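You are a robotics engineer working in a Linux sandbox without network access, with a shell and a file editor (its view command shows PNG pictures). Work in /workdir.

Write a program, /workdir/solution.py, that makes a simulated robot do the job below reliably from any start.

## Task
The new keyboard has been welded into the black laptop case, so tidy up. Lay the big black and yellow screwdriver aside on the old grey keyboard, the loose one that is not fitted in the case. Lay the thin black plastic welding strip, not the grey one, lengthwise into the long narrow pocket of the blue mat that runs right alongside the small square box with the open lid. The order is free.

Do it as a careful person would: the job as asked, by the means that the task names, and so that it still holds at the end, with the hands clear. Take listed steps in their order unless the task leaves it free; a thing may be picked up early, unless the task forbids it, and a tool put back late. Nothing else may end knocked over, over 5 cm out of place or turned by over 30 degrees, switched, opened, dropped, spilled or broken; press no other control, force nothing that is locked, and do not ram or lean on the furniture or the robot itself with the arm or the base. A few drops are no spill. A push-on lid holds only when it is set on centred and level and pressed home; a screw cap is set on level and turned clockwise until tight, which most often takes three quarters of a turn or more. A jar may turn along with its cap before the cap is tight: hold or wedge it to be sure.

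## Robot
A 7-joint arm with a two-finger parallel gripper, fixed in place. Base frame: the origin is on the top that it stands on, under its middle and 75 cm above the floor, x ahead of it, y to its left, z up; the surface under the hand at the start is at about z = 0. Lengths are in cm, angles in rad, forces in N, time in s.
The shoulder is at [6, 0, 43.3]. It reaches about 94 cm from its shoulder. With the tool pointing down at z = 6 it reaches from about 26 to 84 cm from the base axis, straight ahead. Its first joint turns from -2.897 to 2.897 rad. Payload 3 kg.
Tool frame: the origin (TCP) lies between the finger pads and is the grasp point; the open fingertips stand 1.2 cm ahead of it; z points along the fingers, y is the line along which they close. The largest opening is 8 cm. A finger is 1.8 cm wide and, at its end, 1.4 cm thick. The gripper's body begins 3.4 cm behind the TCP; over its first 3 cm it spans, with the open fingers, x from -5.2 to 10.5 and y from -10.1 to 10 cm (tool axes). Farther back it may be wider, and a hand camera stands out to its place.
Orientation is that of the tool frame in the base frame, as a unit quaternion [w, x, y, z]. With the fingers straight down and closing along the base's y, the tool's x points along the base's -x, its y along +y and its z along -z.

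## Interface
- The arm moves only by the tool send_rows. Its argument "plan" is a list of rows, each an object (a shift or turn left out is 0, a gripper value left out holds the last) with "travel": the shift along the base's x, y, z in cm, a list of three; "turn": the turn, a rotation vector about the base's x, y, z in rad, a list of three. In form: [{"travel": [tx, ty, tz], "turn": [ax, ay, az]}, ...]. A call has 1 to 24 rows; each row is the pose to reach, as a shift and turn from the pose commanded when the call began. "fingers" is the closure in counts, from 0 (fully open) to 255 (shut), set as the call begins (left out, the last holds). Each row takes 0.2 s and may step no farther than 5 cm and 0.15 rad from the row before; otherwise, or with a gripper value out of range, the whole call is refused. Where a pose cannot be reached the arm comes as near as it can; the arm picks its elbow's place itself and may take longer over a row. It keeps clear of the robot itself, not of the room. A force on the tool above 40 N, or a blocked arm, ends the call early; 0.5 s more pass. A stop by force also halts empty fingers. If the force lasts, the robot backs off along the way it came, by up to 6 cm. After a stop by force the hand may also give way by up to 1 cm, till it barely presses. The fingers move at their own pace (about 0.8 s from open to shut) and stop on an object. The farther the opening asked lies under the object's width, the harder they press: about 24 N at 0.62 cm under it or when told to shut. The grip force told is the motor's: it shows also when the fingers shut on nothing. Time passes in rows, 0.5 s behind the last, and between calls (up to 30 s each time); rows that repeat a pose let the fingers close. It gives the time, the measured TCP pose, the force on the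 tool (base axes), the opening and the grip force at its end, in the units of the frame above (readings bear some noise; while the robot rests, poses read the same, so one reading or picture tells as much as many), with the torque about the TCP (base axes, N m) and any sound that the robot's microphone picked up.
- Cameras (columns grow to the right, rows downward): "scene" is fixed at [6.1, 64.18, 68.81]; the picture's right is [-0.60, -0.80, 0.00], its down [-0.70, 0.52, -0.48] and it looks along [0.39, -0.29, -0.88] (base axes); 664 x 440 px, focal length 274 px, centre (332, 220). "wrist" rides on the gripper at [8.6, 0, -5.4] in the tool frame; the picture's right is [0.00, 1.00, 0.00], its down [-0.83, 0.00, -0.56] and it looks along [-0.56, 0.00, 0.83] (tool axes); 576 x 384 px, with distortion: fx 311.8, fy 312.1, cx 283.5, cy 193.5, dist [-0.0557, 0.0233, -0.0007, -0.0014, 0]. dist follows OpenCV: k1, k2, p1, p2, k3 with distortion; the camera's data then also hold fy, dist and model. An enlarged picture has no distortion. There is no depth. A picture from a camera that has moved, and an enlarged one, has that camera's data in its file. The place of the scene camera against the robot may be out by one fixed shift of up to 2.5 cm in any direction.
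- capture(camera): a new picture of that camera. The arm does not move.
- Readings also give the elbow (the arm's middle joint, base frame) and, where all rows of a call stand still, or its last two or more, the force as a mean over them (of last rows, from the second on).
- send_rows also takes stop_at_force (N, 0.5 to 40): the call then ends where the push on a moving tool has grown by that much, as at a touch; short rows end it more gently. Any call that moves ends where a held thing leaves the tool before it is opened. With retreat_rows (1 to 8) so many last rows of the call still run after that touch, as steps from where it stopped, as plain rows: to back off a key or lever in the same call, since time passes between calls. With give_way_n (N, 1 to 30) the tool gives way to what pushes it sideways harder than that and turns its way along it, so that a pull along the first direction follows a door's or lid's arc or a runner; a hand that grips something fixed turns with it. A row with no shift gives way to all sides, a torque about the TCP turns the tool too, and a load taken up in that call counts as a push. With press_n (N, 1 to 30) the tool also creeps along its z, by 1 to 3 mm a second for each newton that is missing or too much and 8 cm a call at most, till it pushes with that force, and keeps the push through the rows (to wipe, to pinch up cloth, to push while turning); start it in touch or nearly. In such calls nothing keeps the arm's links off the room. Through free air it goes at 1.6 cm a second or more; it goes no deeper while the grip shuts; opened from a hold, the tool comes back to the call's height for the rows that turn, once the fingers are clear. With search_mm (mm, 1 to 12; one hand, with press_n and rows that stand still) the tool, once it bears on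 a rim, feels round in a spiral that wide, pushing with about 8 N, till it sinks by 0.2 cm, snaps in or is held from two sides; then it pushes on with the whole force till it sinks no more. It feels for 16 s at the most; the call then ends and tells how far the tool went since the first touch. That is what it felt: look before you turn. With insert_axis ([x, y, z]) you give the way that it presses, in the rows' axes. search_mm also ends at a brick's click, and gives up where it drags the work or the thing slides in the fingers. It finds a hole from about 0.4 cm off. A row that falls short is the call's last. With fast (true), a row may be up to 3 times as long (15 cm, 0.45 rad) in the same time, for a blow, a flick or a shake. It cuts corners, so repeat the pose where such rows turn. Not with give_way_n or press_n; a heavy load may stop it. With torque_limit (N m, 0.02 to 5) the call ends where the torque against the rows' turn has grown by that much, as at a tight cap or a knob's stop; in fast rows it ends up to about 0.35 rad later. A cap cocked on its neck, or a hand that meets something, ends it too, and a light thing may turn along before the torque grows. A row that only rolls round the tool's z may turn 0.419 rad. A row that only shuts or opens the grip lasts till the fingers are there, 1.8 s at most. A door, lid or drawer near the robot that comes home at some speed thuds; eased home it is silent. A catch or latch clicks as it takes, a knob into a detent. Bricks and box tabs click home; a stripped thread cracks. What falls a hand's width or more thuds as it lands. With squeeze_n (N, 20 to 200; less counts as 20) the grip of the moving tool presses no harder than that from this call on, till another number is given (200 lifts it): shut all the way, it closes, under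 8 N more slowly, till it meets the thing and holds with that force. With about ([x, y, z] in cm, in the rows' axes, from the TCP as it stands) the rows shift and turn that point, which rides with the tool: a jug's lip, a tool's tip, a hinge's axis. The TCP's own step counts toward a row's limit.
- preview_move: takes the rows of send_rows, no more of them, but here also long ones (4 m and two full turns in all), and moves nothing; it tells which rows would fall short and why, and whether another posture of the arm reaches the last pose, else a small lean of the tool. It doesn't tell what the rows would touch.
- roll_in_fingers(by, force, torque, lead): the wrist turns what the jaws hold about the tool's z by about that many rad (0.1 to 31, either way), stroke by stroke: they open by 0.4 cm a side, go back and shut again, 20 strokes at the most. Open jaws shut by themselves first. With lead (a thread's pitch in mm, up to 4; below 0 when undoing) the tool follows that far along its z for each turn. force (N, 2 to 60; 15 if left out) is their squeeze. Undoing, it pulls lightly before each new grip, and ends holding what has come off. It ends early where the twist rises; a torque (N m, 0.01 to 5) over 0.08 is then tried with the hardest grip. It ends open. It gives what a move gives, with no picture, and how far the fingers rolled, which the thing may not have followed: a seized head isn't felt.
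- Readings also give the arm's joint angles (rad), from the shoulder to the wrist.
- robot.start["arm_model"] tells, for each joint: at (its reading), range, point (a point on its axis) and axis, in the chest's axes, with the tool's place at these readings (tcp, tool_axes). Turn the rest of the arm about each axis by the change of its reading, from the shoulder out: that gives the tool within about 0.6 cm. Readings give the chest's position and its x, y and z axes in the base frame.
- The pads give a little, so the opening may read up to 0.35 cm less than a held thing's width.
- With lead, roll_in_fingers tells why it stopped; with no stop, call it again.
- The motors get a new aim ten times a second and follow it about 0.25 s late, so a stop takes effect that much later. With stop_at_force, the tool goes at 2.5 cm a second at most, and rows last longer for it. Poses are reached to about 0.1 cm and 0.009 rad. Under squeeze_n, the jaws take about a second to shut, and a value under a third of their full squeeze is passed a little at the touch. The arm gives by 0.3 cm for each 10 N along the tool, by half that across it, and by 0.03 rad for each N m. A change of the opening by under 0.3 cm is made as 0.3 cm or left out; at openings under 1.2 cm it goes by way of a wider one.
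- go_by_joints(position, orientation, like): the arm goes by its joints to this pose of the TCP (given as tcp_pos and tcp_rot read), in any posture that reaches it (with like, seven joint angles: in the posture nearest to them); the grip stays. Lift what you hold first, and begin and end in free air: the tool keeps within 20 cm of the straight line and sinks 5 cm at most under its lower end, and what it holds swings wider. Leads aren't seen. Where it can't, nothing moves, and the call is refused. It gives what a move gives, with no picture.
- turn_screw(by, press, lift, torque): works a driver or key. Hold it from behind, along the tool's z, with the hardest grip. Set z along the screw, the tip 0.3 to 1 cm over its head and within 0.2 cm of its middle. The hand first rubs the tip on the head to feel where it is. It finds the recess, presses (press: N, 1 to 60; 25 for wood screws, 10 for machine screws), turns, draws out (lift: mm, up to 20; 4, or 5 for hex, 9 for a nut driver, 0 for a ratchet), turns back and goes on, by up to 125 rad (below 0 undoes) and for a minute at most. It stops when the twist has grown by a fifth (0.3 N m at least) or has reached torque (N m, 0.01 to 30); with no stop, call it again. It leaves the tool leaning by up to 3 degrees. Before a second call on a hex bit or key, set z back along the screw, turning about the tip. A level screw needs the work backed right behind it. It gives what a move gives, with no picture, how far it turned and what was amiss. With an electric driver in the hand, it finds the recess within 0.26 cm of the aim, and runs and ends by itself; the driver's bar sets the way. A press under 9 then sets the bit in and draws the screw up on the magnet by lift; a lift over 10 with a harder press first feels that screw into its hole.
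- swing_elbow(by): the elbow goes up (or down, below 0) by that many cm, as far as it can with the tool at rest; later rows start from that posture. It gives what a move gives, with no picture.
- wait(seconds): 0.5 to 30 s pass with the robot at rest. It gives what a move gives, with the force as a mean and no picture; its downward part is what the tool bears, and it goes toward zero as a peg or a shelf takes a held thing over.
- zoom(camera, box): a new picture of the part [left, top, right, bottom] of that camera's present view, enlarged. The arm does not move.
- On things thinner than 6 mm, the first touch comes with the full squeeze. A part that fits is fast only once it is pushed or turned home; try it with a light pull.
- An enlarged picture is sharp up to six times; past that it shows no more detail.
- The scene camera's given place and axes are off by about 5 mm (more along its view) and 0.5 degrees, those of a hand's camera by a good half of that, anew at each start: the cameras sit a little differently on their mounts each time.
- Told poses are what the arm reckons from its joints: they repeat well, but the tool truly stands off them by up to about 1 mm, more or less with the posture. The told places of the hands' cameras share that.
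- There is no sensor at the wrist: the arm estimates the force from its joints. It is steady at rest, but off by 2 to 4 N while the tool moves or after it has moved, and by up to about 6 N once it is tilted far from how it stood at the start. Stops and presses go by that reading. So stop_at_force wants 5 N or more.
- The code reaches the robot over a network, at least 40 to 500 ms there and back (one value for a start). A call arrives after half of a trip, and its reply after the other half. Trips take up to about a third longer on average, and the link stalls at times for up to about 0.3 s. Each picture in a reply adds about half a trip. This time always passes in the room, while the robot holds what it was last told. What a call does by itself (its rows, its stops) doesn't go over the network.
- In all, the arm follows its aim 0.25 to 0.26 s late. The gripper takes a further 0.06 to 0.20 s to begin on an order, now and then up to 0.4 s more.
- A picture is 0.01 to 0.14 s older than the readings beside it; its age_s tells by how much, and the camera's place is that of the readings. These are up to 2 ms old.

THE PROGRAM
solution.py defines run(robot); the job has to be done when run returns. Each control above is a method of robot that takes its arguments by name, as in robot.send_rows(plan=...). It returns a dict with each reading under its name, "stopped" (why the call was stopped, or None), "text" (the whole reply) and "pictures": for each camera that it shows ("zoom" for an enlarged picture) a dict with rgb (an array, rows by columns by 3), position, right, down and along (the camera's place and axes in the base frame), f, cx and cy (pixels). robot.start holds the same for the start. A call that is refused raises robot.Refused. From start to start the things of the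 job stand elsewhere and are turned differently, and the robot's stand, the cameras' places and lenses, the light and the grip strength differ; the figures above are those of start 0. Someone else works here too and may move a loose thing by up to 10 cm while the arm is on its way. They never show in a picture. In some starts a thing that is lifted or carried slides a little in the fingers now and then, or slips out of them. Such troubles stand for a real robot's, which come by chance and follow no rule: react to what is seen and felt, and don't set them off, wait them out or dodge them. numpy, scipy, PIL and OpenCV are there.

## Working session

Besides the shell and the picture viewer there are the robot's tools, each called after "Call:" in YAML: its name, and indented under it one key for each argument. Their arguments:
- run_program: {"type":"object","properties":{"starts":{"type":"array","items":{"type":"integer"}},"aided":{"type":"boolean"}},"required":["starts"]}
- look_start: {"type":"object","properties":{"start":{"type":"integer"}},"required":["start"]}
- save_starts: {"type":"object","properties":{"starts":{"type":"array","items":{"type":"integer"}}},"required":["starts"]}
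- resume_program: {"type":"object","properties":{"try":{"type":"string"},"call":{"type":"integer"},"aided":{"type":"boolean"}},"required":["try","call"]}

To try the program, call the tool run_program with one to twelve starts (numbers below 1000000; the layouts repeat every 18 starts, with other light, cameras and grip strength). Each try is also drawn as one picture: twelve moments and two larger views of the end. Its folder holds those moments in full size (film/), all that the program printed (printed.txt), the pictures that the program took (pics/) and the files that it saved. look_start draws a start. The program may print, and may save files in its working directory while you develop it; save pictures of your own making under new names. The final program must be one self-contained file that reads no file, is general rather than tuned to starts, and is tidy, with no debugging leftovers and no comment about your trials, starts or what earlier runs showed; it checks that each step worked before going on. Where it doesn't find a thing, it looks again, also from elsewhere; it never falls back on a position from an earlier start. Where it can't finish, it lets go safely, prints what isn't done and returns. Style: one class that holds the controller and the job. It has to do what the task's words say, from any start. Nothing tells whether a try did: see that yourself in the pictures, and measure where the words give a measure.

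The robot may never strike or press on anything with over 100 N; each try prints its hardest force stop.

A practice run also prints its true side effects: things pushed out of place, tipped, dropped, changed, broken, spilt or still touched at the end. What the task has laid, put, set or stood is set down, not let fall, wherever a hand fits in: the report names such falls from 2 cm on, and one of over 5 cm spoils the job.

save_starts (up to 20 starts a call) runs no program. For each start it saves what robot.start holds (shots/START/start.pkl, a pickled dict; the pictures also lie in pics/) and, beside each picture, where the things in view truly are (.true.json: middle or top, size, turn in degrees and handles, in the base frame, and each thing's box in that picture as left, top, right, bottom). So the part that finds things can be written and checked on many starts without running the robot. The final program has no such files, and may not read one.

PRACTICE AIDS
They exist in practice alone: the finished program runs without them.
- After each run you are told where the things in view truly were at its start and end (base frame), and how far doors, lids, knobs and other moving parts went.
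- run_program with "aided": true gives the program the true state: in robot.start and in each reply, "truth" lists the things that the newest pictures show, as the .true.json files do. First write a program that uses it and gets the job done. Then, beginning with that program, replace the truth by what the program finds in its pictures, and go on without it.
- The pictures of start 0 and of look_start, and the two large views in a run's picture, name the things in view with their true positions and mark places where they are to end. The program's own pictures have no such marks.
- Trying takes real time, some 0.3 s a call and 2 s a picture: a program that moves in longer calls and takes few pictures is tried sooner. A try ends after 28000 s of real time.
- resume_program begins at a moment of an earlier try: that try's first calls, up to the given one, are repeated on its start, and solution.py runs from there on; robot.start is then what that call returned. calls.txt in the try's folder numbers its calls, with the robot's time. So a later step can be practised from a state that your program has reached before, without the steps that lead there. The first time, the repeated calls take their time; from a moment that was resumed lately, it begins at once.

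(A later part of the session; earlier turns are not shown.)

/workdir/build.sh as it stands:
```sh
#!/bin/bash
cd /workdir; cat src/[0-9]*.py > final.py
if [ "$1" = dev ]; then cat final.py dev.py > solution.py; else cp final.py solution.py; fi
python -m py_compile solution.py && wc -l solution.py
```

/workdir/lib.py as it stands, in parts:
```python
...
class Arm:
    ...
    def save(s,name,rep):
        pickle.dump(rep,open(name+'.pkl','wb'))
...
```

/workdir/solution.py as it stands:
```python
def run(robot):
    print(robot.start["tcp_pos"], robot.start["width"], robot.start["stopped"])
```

Call:
resume_program:
  try: "018_start33"
  call: 43

```text
start 33: the program ran to its end; ended at 69 s after 0 calls; force stops 0; side effects: none; picture: runs/020_start33/film.png
truly, at the start (base frame, cm): big flat screwdriver middle [53.7, 9.0, 2.0], turned -115.0 degrees; old laptop keyboard middle [21.5, 42.7, 0.3], turned 7.0 degrees; black plastic strip middle [37.8, 8.1, 0.7], turned 74.0 degrees; long mat pocket top [36.7, 2.3, 0.2], turned 90.0 degrees; new laptop keyboard middle [49.8, 10.7, 0.6], turned 90.0 degrees; laptop top case middle [52.9, 11.0, 0.6], turned 90.0 degrees; silicone repair mat middle [44.3, 11.7, 0.4], turned 90.0 degrees; green soldering iron middle [53.9, -15.0, 1.4], turned 108.0 degrees; second parts box lid middle [32.0, -1.6, 0.9], turned to -0.0 degrees (shut 0.0, open 186.0); steel bracket middle [41.5, -14.2, 0.1], turned 90.0 degrees; first parts box lid middle [32.0, -6.1, 0.9], turned to -0.0 degrees (shut 0.0, open 186.0); steel pry tool middle [39.6, 14.4, 0.4], turned 88.0 degrees; grey plastic strip middle [31.8, 9.1, 0.6], turned 83.0 degrees; keyboard flat lead end middle [48.0, 23.5, 3.3], turned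 to -0.0 degrees (shut -25.0, open 150.0); keyboard flat lead middle [53.3, 25.3, 2.8], turned to -0.1 degrees (shut -25.0, open 150.0); third parts box lid middle [25.0, 2.5, 0.5], turned to 185.6 degrees (shut 0.0, open 186.0)
truly, at the end (base frame, cm): big flat screwdriver middle [49.4, 14.7, 2.0], turned -138.0 degrees; old laptop keyboard middle [21.5, 42.7, 0.3], turned 7.0 degrees; black plastic strip middle [37.8, 8.1, 0.7], turned 74.0 degrees; keyboard flat lead end middle [47.7, 23.5, 1.9], turned to 5.4 degrees (shut -25.0, open 150.0); keyboard flat lead middle [53.0, 25.3, 2.2], turned to -12.2 degrees (shut -25.0, open 150.0); steel pry tool middle [39.6, 14.4, 0.4], turned 88.0 degrees; silicone repair mat middle [44.3, 11.7, 0.4], turned 90.0 degrees; new laptop keyboard middle [49.9, 10.7, 0.6], turned 90.0 degrees; tweezers arm middle [33.0, 19.6, 1.1], turned to -0.0 degrees (shut 0.0, open 3.0); laptop top case middle [53.0, 11.0, 0.6], turned 90.0 degrees; pliers middle [55.1, 37.2, 0.8], turned 2.0 degrees; small screwdriver middle [28.9, 24.5, 1.7], turned -96.0 degrees; grey plastic strip middle [31.8, 9.2, 0.6], turned 83.0 degrees; magnifying glass middle [20.0, 22.0, 0.9], turned 95.0 degrees; second parts box lid middle [32.0, -1.6, 0.9], turned to -0.0 degrees (shut 0.0, open 186.0); third parts box lid middle [25.0, 2.5, 0.5], turned to 185.8 degrees (shut 0.0, open 186.0)
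truly, parts that move: second parts box lid turns from 0 (shut) to 186 (open) degrees: -0 at the start, -0 to -0 on the way, -0 at the end; first parts box lid turns from 0 (shut) to 186 (open) degrees: -0 at the start, -0 to -0 on the way, -0 at the end; keyboard flat lead end turns from -25 (shut) to 150 (open) degrees: -0 at the start, -0.1 to 5.4 on the way, 5.4 at the end; keyboard flat lead turns from -25 (shut) to 150 (open) degrees: -0.1 at the start, -12.2 to -0.1 on the way, -12.2 at the end; third parts box lid turns from 0 (shut) to 186 (open) degrees: 185.6 at the start, 185.6 to 185.8 on the way, 185.8 at the end; tweezers arm turns from 0 (shut) to 3 (open) degrees: -0 at the start, -0 to -0 on the way, -0 at the end
[46.48, 23.49, 6.09] 0.0 None
```

```bash
cd /workdir; ./build.sh; awk 'length>120' solution.py; md5sum solution.py
```

```text
1001 solution.py
ec213ee357eda25ccb6f5489a53b1608  solution.py
```

Call:
run_program:
  starts: [38,39,40,41,42,43,44,45,46,47,51,52]

```text
start 38: the program ran to its end; ended at 119 s after 76 calls; force stops 0; side effects: none; picture: runs/021_start38/film.png
truly, at the start (base frame, cm): big flat screwdriver middle [53.7, 9.0, 2.0], turned -115.0 degrees; old laptop keyboard middle [43.5, 49.1, 0.3], turned -178.0 degrees; black plastic strip middle [37.8, 8.1, 0.7], turned 74.0 degrees; long mat pocket top [36.7, 2.3, 0.2], turned 90.0 degrees; green soldering iron middle [53.9, -15.0, 1.4], turned 108.0 degrees; steel bracket middle [41.5, -14.2, 0.1], turned 90.0 degrees; first parts box lid middle [32.0, -6.1, 0.9], turned to -0.0 degrees (shut 0.0, open 186.0); new laptop keyboard middle [49.8, 10.7, 0.6], turned 90.0 degrees; second parts box lid middle [32.0, -1.6, 0.9], turned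 to -0.0 degrees (shut 0.0, open 186.0); laptop top case middle [52.9, 11.0, 0.6], turned 90.0 degrees; soldering iron stand middle [27.0, -16.1, 4.7], turned 63.0 degrees; silicone repair mat middle [44.3, 11.7, 0.4], turned 90.0 degrees; grey plastic strip middle [31.8, 9.1, 0.6], turned 83.0 degrees; steel pry tool middle [39.6, 14.4, 0.4], turned 88.0 degrees; third parts box lid middle [25.0, 2.5, 0.5], turned to 185.6 degrees (shut 0.0, open 186.0); keyboard flat lead end middle [48.0, 23.5, 3.3], turned to -0.0 degrees (shut -25.0, open 150.0)
truly, at the end (base frame, cm): big flat screwdriver middle [43.3, 48.3, 1.7], turned -177.0 degrees; old laptop keyboard middle [43.5, 49.1, 0.3], turned -178.0 degrees; black plastic strip middle [36.9, 2.3, 0.3], turned 90.0 degrees; long mat pocket top [36.7, 2.3, 0.2], turned 90.0 degrees; tip thermometer middle [44.0, 63.0, 1.6], turned 90.0 degrees; pliers middle [55.1, 37.2, 0.8], turned 2.0 degrees; thermometer switch middle [48.8, 65.3, 3.1], turned to -12.0 degrees (shut -12.0, open 12.0); sponge middle [30.0, 61.0, 1.6]; keyboard flat lead end middle [48.0, 23.5, 3.3], turned to -0.1 degrees (shut -25.0, open 150.0); keyboard flat lead middle [53.3, 25.3, 2.7], turned to -0.3 degrees (shut -25.0, open 150.0); small screwdriver middle [28.9, 24.5, 1.7], turned -96.0 degrees; insulating tape middle [20.0, 63.0, 1.0], turned 90.0 degrees; tweezers arm middle [33.0, 19.6, 1.1], turned to -0.0 degrees (shut 0.0, open 3.0); steel tweezers middle [33.0, 20.1, 0.6], turned 86.0 degrees; magnifying glass middle [20.0, 22.0, 0.9], turned 95.0 degrees; steel pry tool middle [39.6, 14.4, 0.4], turned 88.0 degrees
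truly, parts that move: first parts box lid turns from 0 (shut) to 186 (open) degrees: -0 at the start, -0 to -0 on the way, -0 at the end; second parts box lid turns from 0 (shut) to 186 (open) degrees: -0 at the start, -0 to -0 on the way, -0 at the end; third parts box lid turns from 0 (shut) to 186 (open) degrees: 185.6 at the start, 185.6 to 185.8 on the way, 185.8 at the end; keyboard flat lead end turns from -25 (shut) to 150 (open) degrees: -0 at the start, -0.1 to -0 on the way, -0.1 at the end; keyboard flat lead turns from -25 (shut) to 150 (open) degrees: -0.1 at the start, -0.3 to -0.1 on the way, -0.3 at the end; tweezers arm turns from 0 (shut) to 3 (open) degrees: -0 at the start, -0 to -0 on the way, -0 at the end; thermometer switch turns from -12 (shut) to 12 (open) degrees: -12 at the start, -12 to -12 on the way, -12 at the end
Trouble: the strip is no longer where it was
Done: the screwdriver on the loose keyboard
Done: the black strip in the long pocket

start 39: the program ran to its end; ended at 108 s after 67 calls; force stops 0; side effects: none; picture: runs/021_start39/film.png
truly, at the start (base frame, cm): big flat screwdriver middle [53.7, 4.0, 2.0], turned -115.0 degrees; old laptop keyboard middle [21.5, 39.7, 0.3], turned -176.0 degrees; black plastic strip middle [37.8, 3.2, 0.7], turned 74.0 degrees; long mat pocket top [36.7, -2.7, 0.2], turned 90.0 degrees; green soldering iron middle [53.9, -20.0, 1.4], turned 108.0 degrees; steel bracket middle [41.5, -19.2, 0.1], turned 90.0 degrees; first parts box lid middle [32.0, -11.1, 0.9], turned to -0.0 degrees (shut 0.0, open 186.0); second parts box lid middle [32.0, -6.6, 0.9], turned to -0.0 degrees (shut 0.0, open 186.0); soldering iron stand middle [27.0, -21.1, 4.7],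 turned 63.0 degrees; new laptop keyboard middle [49.8, 5.7, 0.6], turned 90.0 degrees; laptop top case middle [52.9, 6.0, 0.6], turned 90.0 degrees; silicone repair mat middle [44.3, 6.7, 0.4], turned 90.0 degrees; grey plastic strip middle [31.8, 4.2, 0.6], turned 83.0 degrees; steel pry tool middle [39.6, 9.4, 0.4], turned 88.0 degrees; third parts box lid middle [25.0, -2.5, 0.5], turned to 185.6 degrees (shut 0.0, open 186.0); keyboard flat lead end middle [48.0, 18.6, 3.3], turned to -0.0 degrees (shut -25.0, open 150.0)
truly, at the end (base frame, cm): big flat screwdriver middle [20.9, 39.3, 1.7], turned -177.0 degrees; old laptop keyboard middle [21.5, 39.7, 0.3], turned -176.0 degrees; black plastic strip middle [36.9, -2.7, 0.3], turned 90.0 degrees; long mat pocket top [36.7, -2.7, 0.2], turned 90.0 degrees; sponge middle [30.0, 56.0, 1.6]; insulating tape middle [20.0, 58.0, 1.0], turned 90.0 degrees; small screwdriver middle [28.9, 19.5, 1.7], turned -96.0 degrees; magnifying glass middle [20.0, 17.0, 0.9], turned 95.0 degrees; tip thermometer middle [44.0, 58.0, 1.6], turned 90.0 degrees; small wooden brush middle [0.0, 50.0, 0.4], turned 90.0 degrees; torch middle [18.0, 70.0, 2.2], turned 90.0 degrees; thermometer switch middle [48.8, 60.3, 3.1], turned to -12.0 degrees (shut -12.0, open 12.0); tweezers arm middle [32.9, 14.6, 1.1], turned to -0.0 degrees (shut 0.0, open 3.0); steel tweezers middle [33.0, 15.1, 0.6], turned 86.0 degrees; memory module middle [27.4, 75.0, 0.6], turned 93.0 degrees; pliers middle [55.1, 32.3, 0.8], turned 2.0 degrees
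truly, parts that move: first parts box lid turns from 0 (shut) to 186 (open) degrees: -0 at the start, -0 to -0 on the way, -0 at the end; second parts box lid turns from 0 (shut) to 186 (open) degrees: -0 at the start, -0 to -0 on the way, -0 at the end; third parts box lid turns from 0 (shut) to 186 (open) degrees: 185.6 at the start, 185.6 to 185.8 on the way, 185.8 at the end; keyboard flat lead end turns from -25 (shut) to 150 (open) degrees: -0 at the start, -0.1 to -0 on the way, -0.1 at the end; keyboard flat lead turns from -25 (shut) to 150 (open) degrees: -0.1 at the start, -0.3 to -0.1 on the way, -0.3 at the end; tweezers arm turns from 0 (shut) to 3 (open) degrees: -0 at the start, -0 to -0 on the way, -0 at the end; thermometer switch turns from -12 (shut) to 12 (open) degrees: -12 at the start, -12 to -12 on the way, -12 at the end
Done: the screwdriver on the loose keyboard
Done: the black strip in the long pocket

start 40: the program ran to its end; ended at 103 s after 62 calls; force stops 0; side effects: none; picture: runs/021_start40/film.png
truly, at the start (base frame, cm): big flat screwdriver middle [53.7, 9.0, 2.0], turned -115.0 degrees; old laptop keyboard middle [47.0, 48.0, 0.3], turned 176.0 degrees; black plastic strip middle [37.8, 8.1, 0.7], turned 74.0 degrees; long mat pocket top [36.7, 2.3, 0.2], turned 90.0 degrees; small screwdriver middle [28.9, 24.5, 1.7], turned -96.0 degrees; magnifying glass middle [20.0, 22.0, 0.9], turned 95.0 degrees; sponge middle [30.0, 61.0, 1.6]; insulating tape middle [20.0, 63.0, 1.0], turned 90.0 degrees; tweezers arm middle [33.0, 19.6, 1.1], turned to -0.0 degrees (shut 0.0, open 3.0); steel tweezers middle [33.0, 20.1, 0.6], turned 86.0 degrees; small wooden brush middle [0.0, 55.0, 0.4],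 turned 90.0 degrees; tip thermometer middle [44.0, 63.0, 1.6], turned 90.0 degrees; keyboard flat lead end middle [48.0, 23.5, 3.3], turned to -0.0 degrees (shut -25.0, open 150.0); pliers middle [55.1, 37.2, 0.8], turned 2.0 degrees; thermometer switch middle [48.8, 65.3, 3.1], turned to -12.0 degrees (shut -12.0, open 12.0)
truly, at the end (base frame, cm): big flat screwdriver middle [47.1, 48.0, 1.7], turned 173.0 degrees; old laptop keyboard middle [47.0, 48.0, 0.3], turned 176.0 degrees; black plastic strip middle [37.0, 2.3, 0.3], turned 90.0 degrees; long mat pocket top [36.7, 2.3, 0.2], turned 90.0 degrees; pliers middle [55.1, 37.2, 0.8], turned 2.0 degrees; tip thermometer middle [44.0, 63.0, 1.6], turned 90.0 degrees; thermometer switch middle [48.8, 65.3, 3.1], turned to -12.0 degrees (shut -12.0, open 12.0); keyboard flat lead end middle [48.0, 23.5, 3.3], turned to -0.0 degrees (shut -25.0, open 150.0); keyboard flat lead middle [53.3, 25.3, 2.7], turned to -0.3 degrees (shut -25.0, open 150.0); sponge middle [30.0, 61.0, 1.6]; small screwdriver middle [28.9, 24.5, 1.7], turned -96.0 degrees; tweezers arm middle [33.0, 19.6, 1.1], turned to -0.0 degrees (shut 0.0, open 3.0); insulating tape middle [20.0, 63.0, 1.0], turned 90.0 degrees; steel pry tool middle [39.6, 14.4, 0.4], turned 88.0 degrees; magnifying glass middle [20.0, 22.0, 0.9], turned 95.0 degrees; silicone repair mat middle [44.3, 11.7, 0.4], turned 90.0 degrees
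truly, parts that move: tweezers arm turns from 0 (shut) to 3 (open) degrees: -0 at the start, -0 to -0 on the way, -0 at the end; keyboard flat lead end turns from -25 (shut) to 150 (open) degrees: -0 at the start, -0 to -0 on the way, -0 at the end; thermometer switch turns from -12 (shut) to 12 (open) degrees: -12 at the start, -12 to -12 on the way, -12 at the end; keyboard flat lead turns from -25 (shut) to 150 (open) degrees: -0.1 at the start, -0.3 to -0.1 on the way, -0.3 at the end; second parts box lid turns from 0 (shut) to 186 (open) degrees: -0 at the start, -0 to -0 on the way, -0 at the end; first parts box lid turns from 0 (shut) to 186 (open) degrees: -0 at the start, -0 to -0 on the way, -0 at the end; third parts box lid turns from 0 (shut) to 186 (open) degrees: 185.6 at the start, 185.6 to 185.8 on the way, 185.8 at the end
Done: the screwdriver on the loose keyboard
Done: the black strip in the long pocket

start 41: the program ran to its end; ended at 112 s after 70 calls; force stops 0; side effects: none; picture: runs/021_start41/film.png
truly, at the start (base frame, cm): big flat screwdriver middle [53.7, 9.0, 2.0], turned -115.0 degrees; old laptop keyboard middle [25.0, 46.4, 0.3], turned 13.0 degrees; black plastic strip middle [37.8, 8.2, 0.7], turned 74.0 degrees; long mat pocket top [36.7, 2.3, 0.2], turned 90.0 degrees; green soldering iron middle [53.9, -15.0, 1.4], turned 108.0 degrees; steel bracket middle [41.5, -14.2, 0.1], turned 90.0 degrees; first parts box lid middle [32.0, -6.1, 0.9], turned to -0.0 degrees (shut 0.0, open 186.0); second parts box lid middle [32.0, -1.6, 0.9], turned to -0.0 degrees (shut 0.0, open 186.0); soldering iron stand middle [27.0, -16.1, 4.7], turned 63.0 degrees; new laptop keyboard middle [49.8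, 10.7, 0.6], turned 90.0 degrees; silicone repair mat middle [44.3, 11.7, 0.4], turned 90.0 degrees; grey plastic strip middle [31.8, 9.2, 0.6], turned 83.0 degrees; laptop top case middle [52.9, 11.0, 0.6], turned 90.0 degrees; third parts box lid middle [25.0, 2.5, 0.5], turned to 185.6 degrees (shut 0.0, open 186.0); steel pry tool middle [39.6, 14.4, 0.4], turned 88.0 degrees; keyboard flat lead end middle [48.0, 23.6, 3.3], turned to -0.0 degrees (shut -25.0, open 150.0)
truly, at the end (base frame, cm): big flat screwdriver middle [24.6, 46.0, 1.7], turned -169.0 degrees; old laptop keyboard middle [25.0, 46.4, 0.3], turned 13.0 degrees; sponge middle [30.0, 61.0, 1.6]; insulating tape middle [20.0, 63.0, 1.0], turned 90.0 degrees; tip thermometer middle [44.0, 63.0, 1.6], turned 90.0 degrees; small screwdriver middle [28.9, 24.5, 1.7], turned -96.0 degrees; magnifying glass middle [20.0, 22.0, 0.9], turned 95.0 degrees; torch middle [18.0, 75.0, 2.2], turned 90.0 degrees; small wooden brush middle [0.0, 55.0, 0.4], turned 90.0 degrees; pliers middle [55.1, 37.3, 0.8], turned 2.0 degrees; tweezers arm middle [32.9, 19.6, 1.1], turned to -0.0 degrees (shut 0.0, open 3.0); steel tweezers middle [33.0, 20.1, 0.6], turned 86.0 degrees; keyboard flat lead end middle [48.0, 23.6, 3.2], turned to -0.1 degrees (shut -25.0, open 150.0)
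truly, parts that move: first parts box lid turns from 0 (shut) to 186 (open) degrees: -0 at the start, -0 to -0 on the way, -0 at the end; second parts box lid turns from 0 (shut) to 186 (open) degrees: -0 at the start, -0 to -0 on the way, -0 at the end; third parts box lid turns from 0 (shut) to 186 (open) degrees: 185.6 at the start, 185.6 to 185.8 on the way, 185.8 at the end; keyboard flat lead end turns from -25 (shut) to 150 (open) degrees: -0 at the start, -0.1 to -0 on the way, -0.1 at the end; keyboard flat lead turns from -25 (shut) to 150 (open) degrees: -0.1 at the start, -0.6 to -0.1 on the way, -0.6 at the end; tweezers arm turns from 0 (shut) to 3 (open) degrees: -0 at the start, -0 to -0 on the way, -0 at the end
Trouble: the strip is no longer where it was
Done: the screwdriver on the loose keyboard
Done: the black strip in the long pocket

start 42: the program ran to its end; ended at 99 s after 63 calls; force stops 0; side effects: none; picture: runs/021_start42/film.png
truly, at the start (base frame, cm): big flat screwdriver middle [53.7, 9.0, 2.0], turned -115.0 degrees; old laptop keyboard middle [44.5, 48.3, 0.3], turned 5.0 degrees; black plastic strip middle [37.8, 8.1, 0.7], turned 74.0 degrees; long mat pocket top [36.7, 2.3, 0.2], turned 90.0 degrees; keyboard flat lead end middle [48.0, 23.5, 3.3], turned to -0.0 degrees (shut -25.0, open 150.0); steel pry tool middle [39.6, 14.4, 0.4], turned 88.0 degrees; silicone repair mat middle [44.3, 11.7, 0.4], turned 90.0 degrees; tweezers arm middle [33.0, 19.6, 1.1], turned to -0.0 degrees (shut 0.0, open 3.0); plastic chip middle [35.6, 13.4, 0.3], turned 98.0 degrees; keyboard flat lead middle [53.3, 25.3, 2.8], turned to -0.1 degrees (shut -25.0, open 150.0); steel tweezers middle [33.0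, 20.1, 0.6], turned 86.0 degrees; new laptop keyboard middle [49.8, 10.7, 0.6], turned 90.0 degrees; grey plastic strip middle [31.8, 9.1, 0.6], turned 83.0 degrees; laptop top case middle [52.9, 11.0, 0.6], turned 90.0 degrees; small screwdriver middle [28.9, 24.5, 1.7], turned -96.0 degrees; second parts box lid middle [32.0, -1.6, 0.9], turned to -0.0 degrees (shut 0.0, open 186.0)
truly, at the end (base frame, cm): big flat screwdriver middle [43.8, 49.0, 1.7], turned -174.0 degrees; old laptop keyboard middle [44.5, 48.3, 0.3], turned 5.0 degrees; black plastic strip middle [37.0, 2.3, 0.3], turned 90.0 degrees; long mat pocket top [36.7, 2.3, 0.2], turned 90.0 degrees; tip thermometer middle [44.0, 63.0, 1.6], turned 90.0 degrees; pliers middle [55.1, 37.2, 0.8], turned 2.0 degrees; thermometer switch middle [48.8, 65.3, 3.1], turned to -12.0 degrees (shut -12.0, open 12.0); sponge middle [30.0, 61.0, 1.6]; keyboard flat lead end middle [48.0, 23.5, 3.3], turned to -0.0 degrees (shut -25.0, open 150.0); keyboard flat lead middle [53.3, 25.3, 2.7], turned to -0.3 degrees (shut -25.0, open 150.0); small screwdriver middle [28.9, 24.5, 1.7], turned -96.0 degrees; insulating tape middle [20.0, 63.0, 1.0], turned 90.0 degrees; tweezers arm middle [33.0, 19.6, 1.1], turned to -0.0 degrees (shut 0.0, open 3.0); steel tweezers middle [33.0, 20.1, 0.6], turned 86.0 degrees; magnifying glass middle [20.0, 22.0, 0.9], turned 95.0 degrees; steel pry tool middle [39.6, 14.4, 0.4], turned 88.0 degrees
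truly, parts that move: keyboard flat lead end turns from -25 (shut) to 150 (open) degrees: -0 at the start, -0 to -0 on the way, -0 at the end; tweezers arm turns from 0 (shut) to 3 (open) degrees: -0 at the start, -0 to -0 on the way, -0 at the end; keyboard flat lead turns from -25 (shut) to 150 (open) degrees: -0.1 at the start, -0.3 to -0.1 on the way, -0.3 at the end; second parts box lid turns from 0 (shut) to 186 (open) degrees: -0 at the start, -0 to -0 on the way, -0 at the end; first parts box lid turns from 0 (shut) to 186 (open) degrees: -0 at the start, -0 to -0 on the way, -0 at the end; thermometer switch turns from -12 (shut) to 12 (open) degrees: -12 at the start, -12 to -12 on the way, -12 at the end; third parts box lid turns from 0 (shut) to 186 (open) degrees: 185.7 at the start, 185.7 to 185.8 on the way, 185.8 at the end
Done: the screwdriver on the loose keyboard
Done: the black strip in the long pocket

start 43: the program ran to its end; ended at 121 s after 62 calls; force stops 0; side effects: none; picture: runs/021_start43/film.png
truly, at the start (base frame, cm): big flat screwdriver middle [53.7, 4.0, 2.0], turned -115.0 degrees; old laptop keyboard middle [27.9, 40.9, 0.3], turned 176.0 degrees; black plastic strip middle [37.8, 3.2, 0.7], turned 74.0 degrees; long mat pocket top [36.7, -2.7, 0.2], turned 90.0 degrees; green soldering iron middle [53.9, -20.0, 1.4], turned 108.0 degrees; steel bracket middle [41.5, -19.2, 0.1], turned 90.0 degrees; new laptop keyboard middle [49.8, 5.7, 0.6], turned 90.0 degrees; laptop top case middle [52.9, 6.0, 0.6], turned 90.0 degrees; silicone repair mat middle [44.3, 6.7, 0.4], turned 90.0 degrees; first parts box lid middle [32.0, -11.1, 0.9], turned to -0.0 degrees (shut 0.0, open 186.0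); second parts box lid middle [32.0, -6.6, 0.9], turned to -0.0 degrees (shut 0.0, open 186.0); steel pry tool middle [39.6, 9.4, 0.4], turned 88.0 degrees; grey plastic strip middle [31.8, 4.2, 0.6], turned 83.0 degrees; keyboard flat lead end middle [48.0, 18.6, 3.3], turned to -0.0 degrees (shut -25.0, open 150.0); soldering iron stand middle [27.0, -21.1, 4.7], turned 63.0 degrees; third parts box lid middle [25.0, -2.5, 0.5], turned to 185.6 degrees (shut 0.0, open 186.0)
truly, at the end (base frame, cm): big flat screwdriver middle [27.6, 41.7, 1.7], turned 172.0 degrees; old laptop keyboard middle [27.9, 40.9, 0.3], turned 176.0 degrees; sponge middle [30.0, 56.0, 1.6]; insulating tape middle [20.0, 58.0, 1.0], turned 90.0 degrees; tip thermometer middle [44.0, 58.0, 1.6], turned 90.0 degrees; small screwdriver middle [28.9, 19.5, 1.7], turned -96.0 degrees; thermometer switch middle [48.8, 60.3, 3.1], turned to -12.0 degrees (shut -12.0, open 12.0); magnifying glass middle [20.0, 17.0, 0.9], turned 95.0 degrees; pliers middle [55.1, 32.3, 0.8], turned 2.0 degrees; torch middle [18.0, 70.0, 2.2], turned 90.0 degrees; keyboard flat lead end middle [48.0, 18.6, 3.3], turned to -0.1 degrees (shut -25.0, open 150.0); tweezers arm middle [33.0, 14.6, 1.1], turned to -0.0 degrees (shut 0.0, open 3.0); steel tweezers middle [33.0, 15.1, 0.6], turned 86.0 degrees; small wooden brush middle [0.0, 50.0, 0.4], turned 90.0 degrees; keyboard flat lead middle [53.2, 20.4, 2.7], turned to -0.3 degrees (shut -25.0, open 150.0); steel pry tool middle [39.6, 9.4, 0.4], turned 88.0 degrees
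truly, parts that move: first parts box lid turns from 0 (shut) to 186 (open) degrees: -0 at the start, -0 to -0 on the way, -0 at the end; second parts box lid turns from 0 (shut) to 186 (open) degrees: -0 at the start, -0 to -0 on the way, -0 at the end; keyboard flat lead end turns from -25 (shut) to 150 (open) degrees: -0 at the start, -0.1 to -0 on the way, -0.1 at the end; third parts box lid turns from 0 (shut) to 186 (open) degrees: 185.6 at the start, 185.6 to 185.8 on the way, 185.8 at the end; tweezers arm turns from 0 (shut) to 3 (open) degrees: -0 at the start, -0 to -0 on the way, -0 at the end; keyboard flat lead turns from -25 (shut) to 150 (open) degrees: -0.1 at the start, -0.3 to -0.1 on the way, -0.3 at the end; thermometer switch turns from -12 (shut) to 12 (open) degrees: -12 at the start, -12 to -12 on the way, -12 at the end
Trouble: stopped in row 3: the held thing left the tool; the commanded pose is now the measured one
Done: the screwdriver on the loose keyboard
Done: the black strip in the long pocket

start 44: the program ran to its end; ended at 95 s after 63 calls; force stops 0; side effects: none; picture: runs/021_start44/film.png
truly, at the start (base frame, cm): big flat screwdriver middle [53.7, 4.0, 2.0], turned -115.0 degrees; old laptop keyboard middle [28.5, 36.6, 0.3], turned 176.0 degrees; black plastic strip middle [37.8, 3.2, 0.7], turned 74.0 degrees; long mat pocket top [36.7, -2.7, 0.2], turned 90.0 degrees; green soldering iron middle [53.9, -20.0, 1.4], turned 108.0 degrees; steel bracket middle [41.5, -19.2, 0.1], turned 90.0 degrees; first parts box lid middle [32.0, -11.1, 0.9], turned to -0.0 degrees (shut 0.0, open 186.0); new laptop keyboard middle [49.8, 5.7, 0.6], turned 90.0 degrees; laptop top case middle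 [52.9, 6.0, 0.6], turned 90.0 degrees; second parts box lid middle [32.0, -6.6, 0.9], turned to -0.0 degrees (shut 0.0, open 186.0); silicone repair mat middle [44.3, 6.7, 0.4], turned 90.0 degrees; soldering iron stand middle [27.0, -21.1, 4.7], turned 63.0 degrees; steel pry tool middle [39.6, 9.4, 0.4], turned 88.0 degrees; grey plastic strip middle [31.8, 4.2, 0.6], turned 83.0 degrees; third parts box lid middle [25.0, -2.5, 0.5], turned to 185.6 degrees (shut 0.0, open 186.0); keyboard flat lead end middle [48.0, 18.6, 3.3], turned to -0.0 degrees (shut -25.0, open 150.0)
truly, at the end (base frame, cm): big flat screwdriver middle [28.0, 36.4, 1.7], turned 175.0 degrees; old laptop keyboard middle [28.5, 36.6, 0.3], turned 176.0 degrees; black plastic strip middle [37.0, -2.6, 0.3], turned 90.0 degrees; sponge middle [30.0, 56.0, 1.6]; small screwdriver middle [28.9, 19.5, 1.7], turned -96.0 degrees; insulating tape middle [20.0, 58.0, 1.0], turned 90.0 degrees; tip thermometer middle [44.0, 58.0, 1.6], turned 90.0 degrees; magnifying glass middle [20.0, 17.0, 0.9], turned 95.0 degrees; tweezers arm middle [33.0, 14.6, 1.1], turned to -0.0 degrees (shut 0.0, open 3.0); pliers middle [55.1, 32.3, 0.8], turned 2.0 degrees; keyboard flat lead end middle [48.0, 18.6, 3.3], turned to -0.1 degrees (shut -25.0, open 150.0); steel tweezers middle [33.0, 15.1, 0.6], turned 86.0 degrees; keyboard flat lead middle [53.3, 20.4, 2.7], turned to -0.4 degrees (shut -25.0, open 150.0); steel pry tool middle [39.6, 9.4, 0.4], turned 88.0 degrees; plastic chip middle [35.5, 8.4, 0.3], turned 98.0 degrees; small wooden brush middle [0.0, 50.0, 0.4], turned 90.0 degrees
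truly, parts that move: first parts box lid turns from 0 (shut) to 186 (open) degrees: -0 at the start, -0 to -0 on the way, -0 at the end; second parts box lid turns from 0 (shut) to 186 (open) degrees: -0 at the start, -0 to -0 on the way, -0 at the end; third parts box lid turns from 0 (shut) to 186 (open) degrees: 185.6 at the start, 185.6 to 185.8 on the way, 185.8 at the end; keyboard flat lead end turns from -25 (shut) to 150 (open) degrees: -0 at the start, -0.1 to -0 on the way, -0.1 at the end; keyboard flat lead turns from -25 (shut) to 150 (open) degrees: -0.1 at the start, -0.4 to -0.1 on the way, -0.4 at the end; tweezers arm turns from 0 (shut) to 3 (open) degrees: -0 at the start, -0 to -0 on the way, -0 at the end
Done: the screwdriver on the loose keyboard
Done: the black strip in the long pocket

start 45: the program ran to its end; ended at 224 s after 139 calls; force stops 0; side effects: none; picture: runs/021_start45/film.png
truly, at the start (base frame, cm): big flat screwdriver middle [53.7, 9.0, 2.0], turned -115.0 degrees; old laptop keyboard middle [23.2, 46.1, 0.3], turned 178.0 degrees; black plastic strip middle [37.8, 8.2, 0.7], turned 74.0 degrees; long mat pocket top [36.7, 2.3, 0.2], turned 90.0 degrees; keyboard flat lead end middle [48.0, 23.6, 3.3], turned to -0.0 degrees (shut -25.0, open 150.0); keyboard flat lead middle [53.3, 25.4, 2.8], turned to -0.1 degrees (shut -25.0, open 150.0); tweezers arm middle [33.0, 19.6, 1.1], turned to -0.0 degrees (shut 0.0, open 3.0); steel pry tool middle [39.6, 14.4, 0.4], turned 88.0 degrees; steel tweezers middle [33.0, 20.1, 0.6], turned 86.0 degrees; small screwdriver middle [28.9, 24.5, 1.7], turned -96.0 degrees; plastic chip middle [35.5, 13.4, 0.3], turned 98.0 degrees; silicone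 repair mat middle [44.3, 11.7, 0.4], turned 90.0 degrees; new laptop keyboard middle [49.8, 10.7, 0.6], turned 90.0 degrees; laptop top case middle [52.9, 11.0, 0.6], turned 90.0 degrees; pliers middle [55.1, 37.3, 0.8], turned 2.0 degrees; grey plastic strip middle [31.8, 9.2, 0.6], turned 83.0 degrees
truly, at the end (base frame, cm): big flat screwdriver middle [23.0, 45.8, 1.7], turned 178.0 degrees; old laptop keyboard middle [23.2, 46.1, 0.3], turned 178.0 degrees; black plastic strip middle [37.0, 2.3, 0.3], turned 90.0 degrees; long mat pocket top [36.7, 2.3, 0.2], turned 90.0 degrees; sponge middle [30.0, 61.0, 1.6]; insulating tape middle [20.0, 63.0, 1.0], turned 90.0 degrees; small screwdriver middle [28.9, 24.5, 1.7], turned -96.0 degrees; tip thermometer middle [44.0, 63.0, 1.6], turned 90.0 degrees; magnifying glass middle [20.0, 22.0, 0.9], turned 95.0 degrees; small wooden brush middle [0.0, 55.0, 0.4], turned 90.0 degrees; torch middle [18.0, 75.0, 2.2], turned 90.0 degrees; memory module middle [27.4, 80.0, 0.6], turned 93.0 degrees; tweezers arm middle [33.0, 19.6, 1.1], turned to -0.0 degrees (shut 0.0, open 3.0); steel tweezers middle [33.0, 20.1, 0.6], turned 86.0 degrees; memory module middle [32.2, 80.0, 0.6], turned 90.0 degrees; pliers middle [55.1, 37.3, 0.8], turned 2.0 degrees
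truly, parts that move: keyboard flat lead end turns from -25 (shut) to 150 (open) degrees: -0 at the start, -0.2 to -0 on the way, -0.2 at the end; keyboard flat lead turns from -25 (shut) to 150 (open) degrees: -0.1 at the start, -0.7 to -0.1 on the way, -0.7 at the end; tweezers arm turns from 0 (shut) to 3 (open) degrees: -0 at the start, -0 to -0 on the way, -0 at the end; second parts box lid turns from 0 (shut) to 186 (open) degrees: -0 at the start, -0 to -0 on the way, -0 at the end; first parts box lid turns from 0 (shut) to 186 (open) degrees: -0 at the start, -0 to -0 on the way, -0 at the end; third parts box lid turns from 0 (shut) to 186 (open) degrees: 185.8 at the start, 185.8 to 185.8 on the way, 185.8 at the end
Trouble: stopped in row 4: the held thing left the tool; the commanded pose is now the measured one
Trouble: stopped in row 4: the held thing left the tool; the commanded pose is now the measured one
Trouble: the strip is no longer where it was
Trouble: stopped in row 10: the held thing left the tool; the commanded pose is now the measured one
Done: the screwdriver on the loose keyboard
Done: the black strip in the long pocket

start 46: the program ran to its end; ended at 99 s after 67 calls; force stops 0; side effects: none; picture: runs/021_start46/film.png
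truly, at the start (base frame, cm): big flat screwdriver middle [53.7, 9.0, 2.0], turned -115.0 degrees; old laptop keyboard middle [55.6, 50.3, 0.3], turned -178.0 degrees; black plastic strip middle [37.8, 8.2, 0.7], turned 74.0 degrees; long mat pocket top [36.7, 2.3, 0.2], turned 90.0 degrees; keyboard flat lead end middle [48.0, 23.6, 3.3], turned to -0.0 degrees (shut -25.0, open 150.0); small screwdriver middle [28.9, 24.5, 1.7], turned -96.0 degrees; tweezers arm middle [33.0, 19.6, 1.1], turned to -0.0 degrees (shut 0.0, open 3.0); keyboard flat lead middle [53.3, 25.4, 2.8], turned to -0.1 degrees (shut -25.0, open 150.0); steel tweezers middle [33.0, 20.1, 0.6], turned 86.0 degrees; steel pry tool middle [39.6, 14.4, 0.4], turned 88.0 degrees; pliers middle [55.1, 37.3, 0.8], turned 2.0 degrees; plastic chip middle [35.5, 13.4, 0.3], turned 98.0 degrees; magnifying glass middle [20.0, 22.0, 0.9], turned 95.0 degrees; silicone repair mat middle [44.3, 11.7, 0.4], turned 90.0 degrees; grey plastic strip middle [31.8, 9.2, 0.6], turned 83.0 degrees; new laptop keyboard middle [49.8, 10.7, 0.6], turned 90.0 degrees
truly, at the end (base frame, cm): big flat screwdriver middle [55.7, 50.1, 1.7], turned -180.0 degrees; old laptop keyboard middle [55.6, 50.3, 0.3], turned -178.0 degrees; black plastic strip middle [37.0, 2.2, 0.3], turned 90.0 degrees; long mat pocket top [36.7, 2.3, 0.2], turned 90.0 degrees; pliers middle [55.1, 37.3, 0.8], turned 2.0 degrees; keyboard flat lead middle [53.3, 25.4, 2.7], turned to -0.5 degrees (shut -25.0, open 150.0); keyboard flat lead end middle [48.0, 23.6, 3.3], turned to -0.1 degrees (shut -25.0, open 150.0); thermometer switch middle [48.8, 65.3, 3.1], turned to -12.0 degrees (shut -12.0, open 12.0); tip thermometer middle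 [44.0, 63.0, 1.6], turned 90.0 degrees; sponge middle [30.0, 61.0, 1.6]; small screwdriver middle [28.9, 24.5, 1.7], turned -96.0 degrees; tweezers arm middle [33.0, 19.6, 1.1], turned to -0.0 degrees (shut 0.0, open 3.0); steel tweezers middle [33.0, 20.1, 0.6], turned 86.0 degrees; steel pry tool middle [39.6, 14.4, 0.4], turned 88.0 degrees; laptop top case middle [53.0, 11.0, 0.6], turned 90.0 degrees; new laptop keyboard middle [49.8, 10.7, 0.6], turned 90.0 degrees
truly, parts that move: keyboard flat lead end turns from -25 (shut) to 150 (open) degrees: -0 at the start, -0.1 to -0 on the way, -0.1 at the end; tweezers arm turns from 0 (shut) to 3 (open) degrees: -0 at the start, -0 to -0 on the way, -0 at the end; keyboard flat lead turns from -25 (shut) to 150 (open) degrees: -0.1 at the start, -0.5 to -0.1 on the way, -0.5 at the end; second parts box lid turns from 0 (shut) to 186 (open) degrees: -0 at the start, -0 to -0 on the way, -0 at the end; first parts box lid turns from 0 (shut) to 186 (open) degrees: -0 at the start, -0 to -0 on the way, -0 at the end; thermometer switch turns from -12 (shut) to 12 (open) degrees: -12 at the start, -12 to -12 on the way, -12 at the end; third parts box lid turns from 0 (shut) to 186 (open) degrees: 185.7 at the start, 185.7 to 185.8 on the way, 185.8 at the end
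Done: the screwdriver on the loose keyboard
Done: the black strip in the long pocket

start 47: the program ran to its end; ended at 104 s after 66 calls; force stops 0; side effects: none; picture: runs/021_start47/film.png
truly, at the start (base frame, cm): big flat screwdriver middle [53.7, 9.0, 2.0], turned -115.0 degrees; old laptop keyboard middle [27.0, 46.2, 0.3], turned 179.0 degrees; black plastic strip middle [37.8, 8.1, 0.7], turned 74.0 degrees; long mat pocket top [36.7, 2.3, 0.2], turned 90.0 degrees; small screwdriver middle [28.9, 24.5, 1.7], turned -96.0 degrees; sponge middle [30.0, 61.0, 1.6]; magnifying glass middle [20.0, 22.0, 0.9], turned 95.0 degrees; tweezers arm middle [33.0, 19.6, 1.1], turned to -0.0 degrees (shut 0.0, open 3.0); insulating tape middle [20.0, 63.0, 1.0], turned 90.0 degrees; steel tweezers middle [33.0, 20.1, 0.6], turned 86.0 degrees; keyboard flat lead end middle [48.0, 23.5, 3.3], turned to -0.0 degrees (shut -25.0, open 150.0); tip thermometer middle [44.0, 63.0, 1.6], turned 90.0 degrees; pliers middle [55.1, 37.2, 0.8], turned 2.0 degrees; keyboard flat lead middle [53.3, 25.3, 2.8], turned to -0.1 degrees (shut -25.0, open 150.0); thermometer switch middle [48.8, 65.3, 3.1], turned to -12.0 degrees (shut -12.0, open 12.0); plastic chip middle [35.6, 13.4, 0.3], turned 98.0 degrees
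truly, at the end (base frame, cm): big flat screwdriver middle [26.8, 45.6, 1.7], turned 179.0 degrees; old laptop keyboard middle [27.0, 46.3, 0.3], turned 179.0 degrees; sponge middle [30.0, 61.0, 1.6]; insulating tape middle [20.0, 63.0, 1.0], turned 90.0 degrees; tip thermometer middle [44.0, 63.0, 1.6], turned 90.0 degrees; small screwdriver middle [28.9, 24.5, 1.7], turned -96.0 degrees; magnifying glass middle [20.0, 22.0, 0.9], turned 95.0 degrees; pliers middle [55.1, 37.2, 0.8], turned 2.0 degrees; tweezers arm middle [32.9, 19.6, 1.1], turned to -0.0 degrees (shut 0.0, open 3.0); keyboard flat lead end middle [48.0, 23.5, 3.3], turned to -0.1 degrees (shut -25.0, open 150.0); small wooden brush middle [0.0, 55.0, 0.4], turned 90.0 degrees; steel tweezers middle [33.0, 20.1, 0.6], turned 86.0 degrees; keyboard flat lead middle [53.2, 25.3, 2.7], turned to -0.5 degrees (shut -25.0, open 150.0)
truly, parts that move: tweezers arm turns from 0 (shut) to 3 (open) degrees: -0 at the start, -0 to -0 on the way, -0 at the end; keyboard flat lead end turns from -25 (shut) to 150 (open) degrees: -0 at the start, -0.1 to -0 on the way, -0.1 at the end; keyboard flat lead turns from -25 (shut) to 150 (open) degrees: -0.1 at the start, -0.5 to -0.1 on the way, -0.5 at the end; thermometer switch turns from -12 (shut) to 12 (open) degrees: -12 at the start, -12 to -12 on the way, -12 at the end; second parts box lid turns from 0 (shut) to 186 (open) degrees: -0 at the start, -0 to -0 on the way, -0 at the end; first parts box lid turns from 0 (shut) to 186 (open) degrees: -0 at the start, -0 to -0 on the way, -0 at the end; third parts box lid turns from 0 (shut) to 186 (open) degrees: 185.8 at the start, 185.8 to 185.8 on the way, 185.8 at the end
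Done: the screwdriver on the loose keyboard
Done: the black strip in the long pocket

start 51: the program ran to its end; ended at 98 s after 67 calls; force stops 0; side effects: none; picture: runs/021_start51/film.png
truly, at the start (base frame, cm): big flat screwdriver middle [53.7, 9.0, 2.0], turned -115.0 degrees; old laptop keyboard middle [21.5, 42.8, 0.3], turned 8.0 degrees; black plastic strip middle [37.8, 8.2, 0.7], turned 74.0 degrees; long mat pocket top [36.7, 2.3, 0.2], turned 90.0 degrees; new laptop keyboard middle [49.8, 10.7, 0.6], turned 90.0 degrees; silicone repair mat middle [44.3, 11.7, 0.4], turned 90.0 degrees; keyboard flat lead end middle [48.0, 23.6, 3.3], turned to -0.0 degrees (shut -25.0, open 150.0); laptop top case middle [52.9, 11.0, 0.6], turned 90.0 degrees; steel pry tool middle [39.6, 14.4, 0.4], turned 88.0 degrees; grey plastic strip middle [31.8, 9.2, 0.6], turned 83.0 degrees; keyboard flat lead middle [53.3, 25.4, 2.8], turned to -0.1 degrees (shut -25.0, open 150.0); tweezers arm middle [33.0, 19.6, 1.1], turned to -0.0 degrees (shut 0.0, open 3.0); second parts box lid middle [32.0, -1.6, 0.9], turned to -0.0 degrees (shut 0.0, open 186.0); first parts box lid middle [32.0, -6.1, 0.9], turned to -0.0 degrees (shut 0.0, open 186.0); third parts box lid middle [25.0, 2.5, 0.5], turned to 185.6 degrees (shut 0.0, open 186.0); green soldering iron middle [53.9, -15.0, 1.4], turned 108.0 degrees
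truly, at the end (base frame, cm): big flat screwdriver middle [20.9, 42.7, 1.7], turned -176.0 degrees; old laptop keyboard middle [21.5, 42.8, 0.3], turned 8.0 degrees; sponge middle [30.0, 61.0, 1.6]; insulating tape middle [20.0, 63.0, 1.0], turned 90.0 degrees; small screwdriver middle [28.9, 24.5, 1.7], turned -96.0 degrees; magnifying glass middle [20.0, 22.0, 0.9], turned 95.0 degrees; small wooden brush middle [0.0, 55.0, 0.4], turned 90.0 degrees; tip thermometer middle [44.0, 63.0, 1.6], turned 90.0 degrees; tweezers arm middle [33.0, 19.6, 1.1], turned to -0.0 degrees (shut 0.0, open 3.0); steel tweezers middle [33.0, 20.1, 0.6], turned 86.0 degrees; torch middle [18.0, 75.0, 2.2], turned 90.0 degrees; thermometer switch middle [48.8, 65.3, 3.1], turned to -12.0 degrees (shut -12.0, open 12.0); keyboard flat lead end middle [48.0, 23.6, 3.3], turned to -0.1 degrees (shut -25.0, open 150.0); pliers middle [55.1, 37.3, 0.8], turned 2.0 degrees; plastic chip middle [35.5, 13.4, 0.3], turned 98.0 degrees; steel pry tool middle [39.6, 14.4, 0.4], turned 88.0 degrees
truly, parts that move: keyboard flat lead end turns from -25 (shut) to 150 (open) degrees: -0 at the start, -0.1 to -0 on the way, -0.1 at the end; keyboard flat lead turns from -25 (shut) to 150 (open) degrees: -0.1 at the start, -0.4 to -0.1 on the way, -0.4 at the end; tweezers arm turns from 0 (shut) to 3 (open) degrees: -0 at the start, -0 to -0 on the way, -0 at the end; second parts box lid turns from 0 (shut) to 186 (open) degrees: -0 at the start, -0 to -0 on the way, -0 at the end; first parts box lid turns from 0 (shut) to 186 (open) degrees: -0 at the start, -0 to -0 on the way, -0 at the end; third parts box lid turns from 0 (shut) to 186 (open) degrees: 185.6 at the start, 185.6 to 185.8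 on the way, 185.8 at the end; thermometer switch turns from -12 (shut) to 12 (open) degrees: -12 at the start, -12 to -12 on the way, -12 at the end
Done: the screwdriver on the loose keyboard
Done: the black strip in the long pocket

start 52: the program ran to its end; ended at 107 s after 63 calls; force stops 0; side effects: none; picture: runs/021_start52/film.png
truly, at the start (base frame, cm): big flat screwdriver middle [53.7, 9.0, 2.0], turned -115.0 degrees; old laptop keyboard middle [32.3, 47.2, 0.3], turned -179.0 degrees; black plastic strip middle [37.8, 8.1, 0.7], turned 74.0 degrees; long mat pocket top [36.7, 2.3, 0.2], turned 90.0 degrees; small screwdriver middle [28.9, 24.5, 1.7], turned -96.0 degrees; magnifying glass middle [20.0, 22.0, 0.9], turned 95.0 degrees; sponge middle [30.0, 61.0, 1.6]; insulating tape middle [20.0, 63.0, 1.0], turned 90.0 degrees; tweezers arm middle [33.0, 19.6, 1.1], turned to -0.0 degrees (shut 0.0, open 3.0); steel tweezers middle [33.0, 20.1, 0.6], turned 86.0 degrees; keyboard flat lead end middle [48.0, 23.5, 3.3], turned to -0.0 degrees (shut -25.0, open 150.0); small wooden brush middle [0.0, 55.0, 0.4], turned 90.0 degrees; tip thermometer middle [44.0, 63.0, 1.6], turned 90.0 degrees; plastic chip middle [35.6, 13.4, 0.3], turned 98.0 degrees; pliers middle [55.1, 37.2, 0.8], turned 2.0 degrees; steel pry tool middle [39.6, 14.4, 0.4], turned 88.0 degrees
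truly, at the end (base frame, cm): big flat screwdriver middle [31.9, 46.9, 1.7], turned 178.0 degrees; old laptop keyboard middle [32.4, 47.2, 0.3], turned -179.0 degrees; sponge middle [30.0, 61.0, 1.6]; tip thermometer middle [44.0, 63.0, 1.6], turned 90.0 degrees; insulating tape middle [20.0, 63.0, 1.0], turned 90.0 degrees; small screwdriver middle [28.9, 24.5, 1.7], turned -96.0 degrees; pliers middle [55.1, 37.2, 0.8], turned 2.0 degrees; keyboard flat lead end middle [48.0, 23.5, 3.2], turned to -0.1 degrees (shut -25.0, open 150.0); magnifying glass middle [20.0, 22.0, 0.9], turned 95.0 degrees; keyboard flat lead middle [53.2, 25.3, 2.7], turned to -0.8 degrees (shut -25.0, open 150.0); tweezers arm middle [33.0, 19.5, 1.1], turned to -0.0 degrees (shut 0.0, open 3.0); steel tweezers middle [33.0, 20.1, 0.6], turned 86.0 degrees; torch middle [18.0, 75.0, 2.2], turned 90.0 degrees; memory module middle [27.4, 80.0, 0.6], turned 93.0 degrees; small wooden brush middle [0.0, 55.0, 0.4], turned 90.0 degrees; steel pry tool middle [39.6, 14.4, 0.4], turned 88.0 degrees
truly, parts that move: tweezers arm turns from 0 (shut) to 3 (open) degrees: -0 at the start, -0 to -0 on the way, -0 at the end; keyboard flat lead end turns from -25 (shut) to 150 (open) degrees: -0 at the start, -0.1 to -0 on the way, -0.1 at the end; second parts box lid turns from 0 (shut) to 186 (open) degrees: -0 at the start, -0 to -0 on the way, -0 at the end; keyboard flat lead turns from -25 (shut) to 150 (open) degrees: -0.1 at the start, -0.8 to -0.1 on the way, -0.8 at the end; first parts box lid turns from 0 (shut) to 186 (open) degrees: -0 at the start, -0 to -0 on the way, -0 at the end; thermometer switch turns from -12 (shut) to 12 (open) degrees: -12 at the start, -12 to -12 on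 the way, -12 at the end; third parts box lid turns from 0 (shut) to 186 (open) degrees: 185.8 at the start, 185.7 to 185.8 on the way, 185.8 at the end
Done: the screwdriver on the loose keyboard
Done: the black strip in the long pocket
```

```bash
cd /workdir; python - <<'E'
from PIL import Image, ImageDraw
import glob
M=Image.new('RGB',(600*3,330*2))
for i,s in enumerate((41,43,47,51,52,45)):
    f=sorted(glob.glob(f'runs/021_start{s}/pics/*_wrist.png'))[-2]
    im=Image.open(f).convert('RGB').crop((110,100,410,265)).resize((600,330),Image.LANCZOS); ImageDraw.Draw(im).text((5,5),f'{s} {f[-13:]}',fill='red')
    M.paste(im,((i%3)*600,(i//3)*330))
M.save('pics/a.png')
fs=sorted(glob.glob('runs/021_start43/pics/*_wrist.png'))[-6:]+sorted(glob.glob('runs/021_start45/pics/*_wrist.png'))[5:]
M=Image.new('RGB',(288*6,192*((len(fs)+5)//6)))
for i,f in enumerate(fs):
    im=Image.open(f).convert('RGB').resize((288,192)); ImageDraw.Draw(im).text((5,5),f[14:16]+' '+f[-13:-10],fill='red'); M.paste(im,((i%6)*288,(i//6)*192))
M.save('pics/b.png')
E
tail -22 runs/021_start43/calls.txt | awk '{printf "%s:%s:%s ", $1,$2,substr($4,1,3)}'
```

```text
41:84.1:cap 42:86.1:sen 43:86.5:cap 44:89.5:sen 45:91.5:sen 46:93.0:wai 47:94.5:sen 48:96.6:sen 49:97.8:sen 50:98.9:sen 51:100.0:sen 52:100.4:cap 53:102.5:sen 54:103.9:wai 55:105.4:sen 56:107.0:wai 57:108.5:sen 58:112.6:sen 59:113.0:cap 60:117.2:sen 61:117.6:cap 62:120.8:wai 
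```

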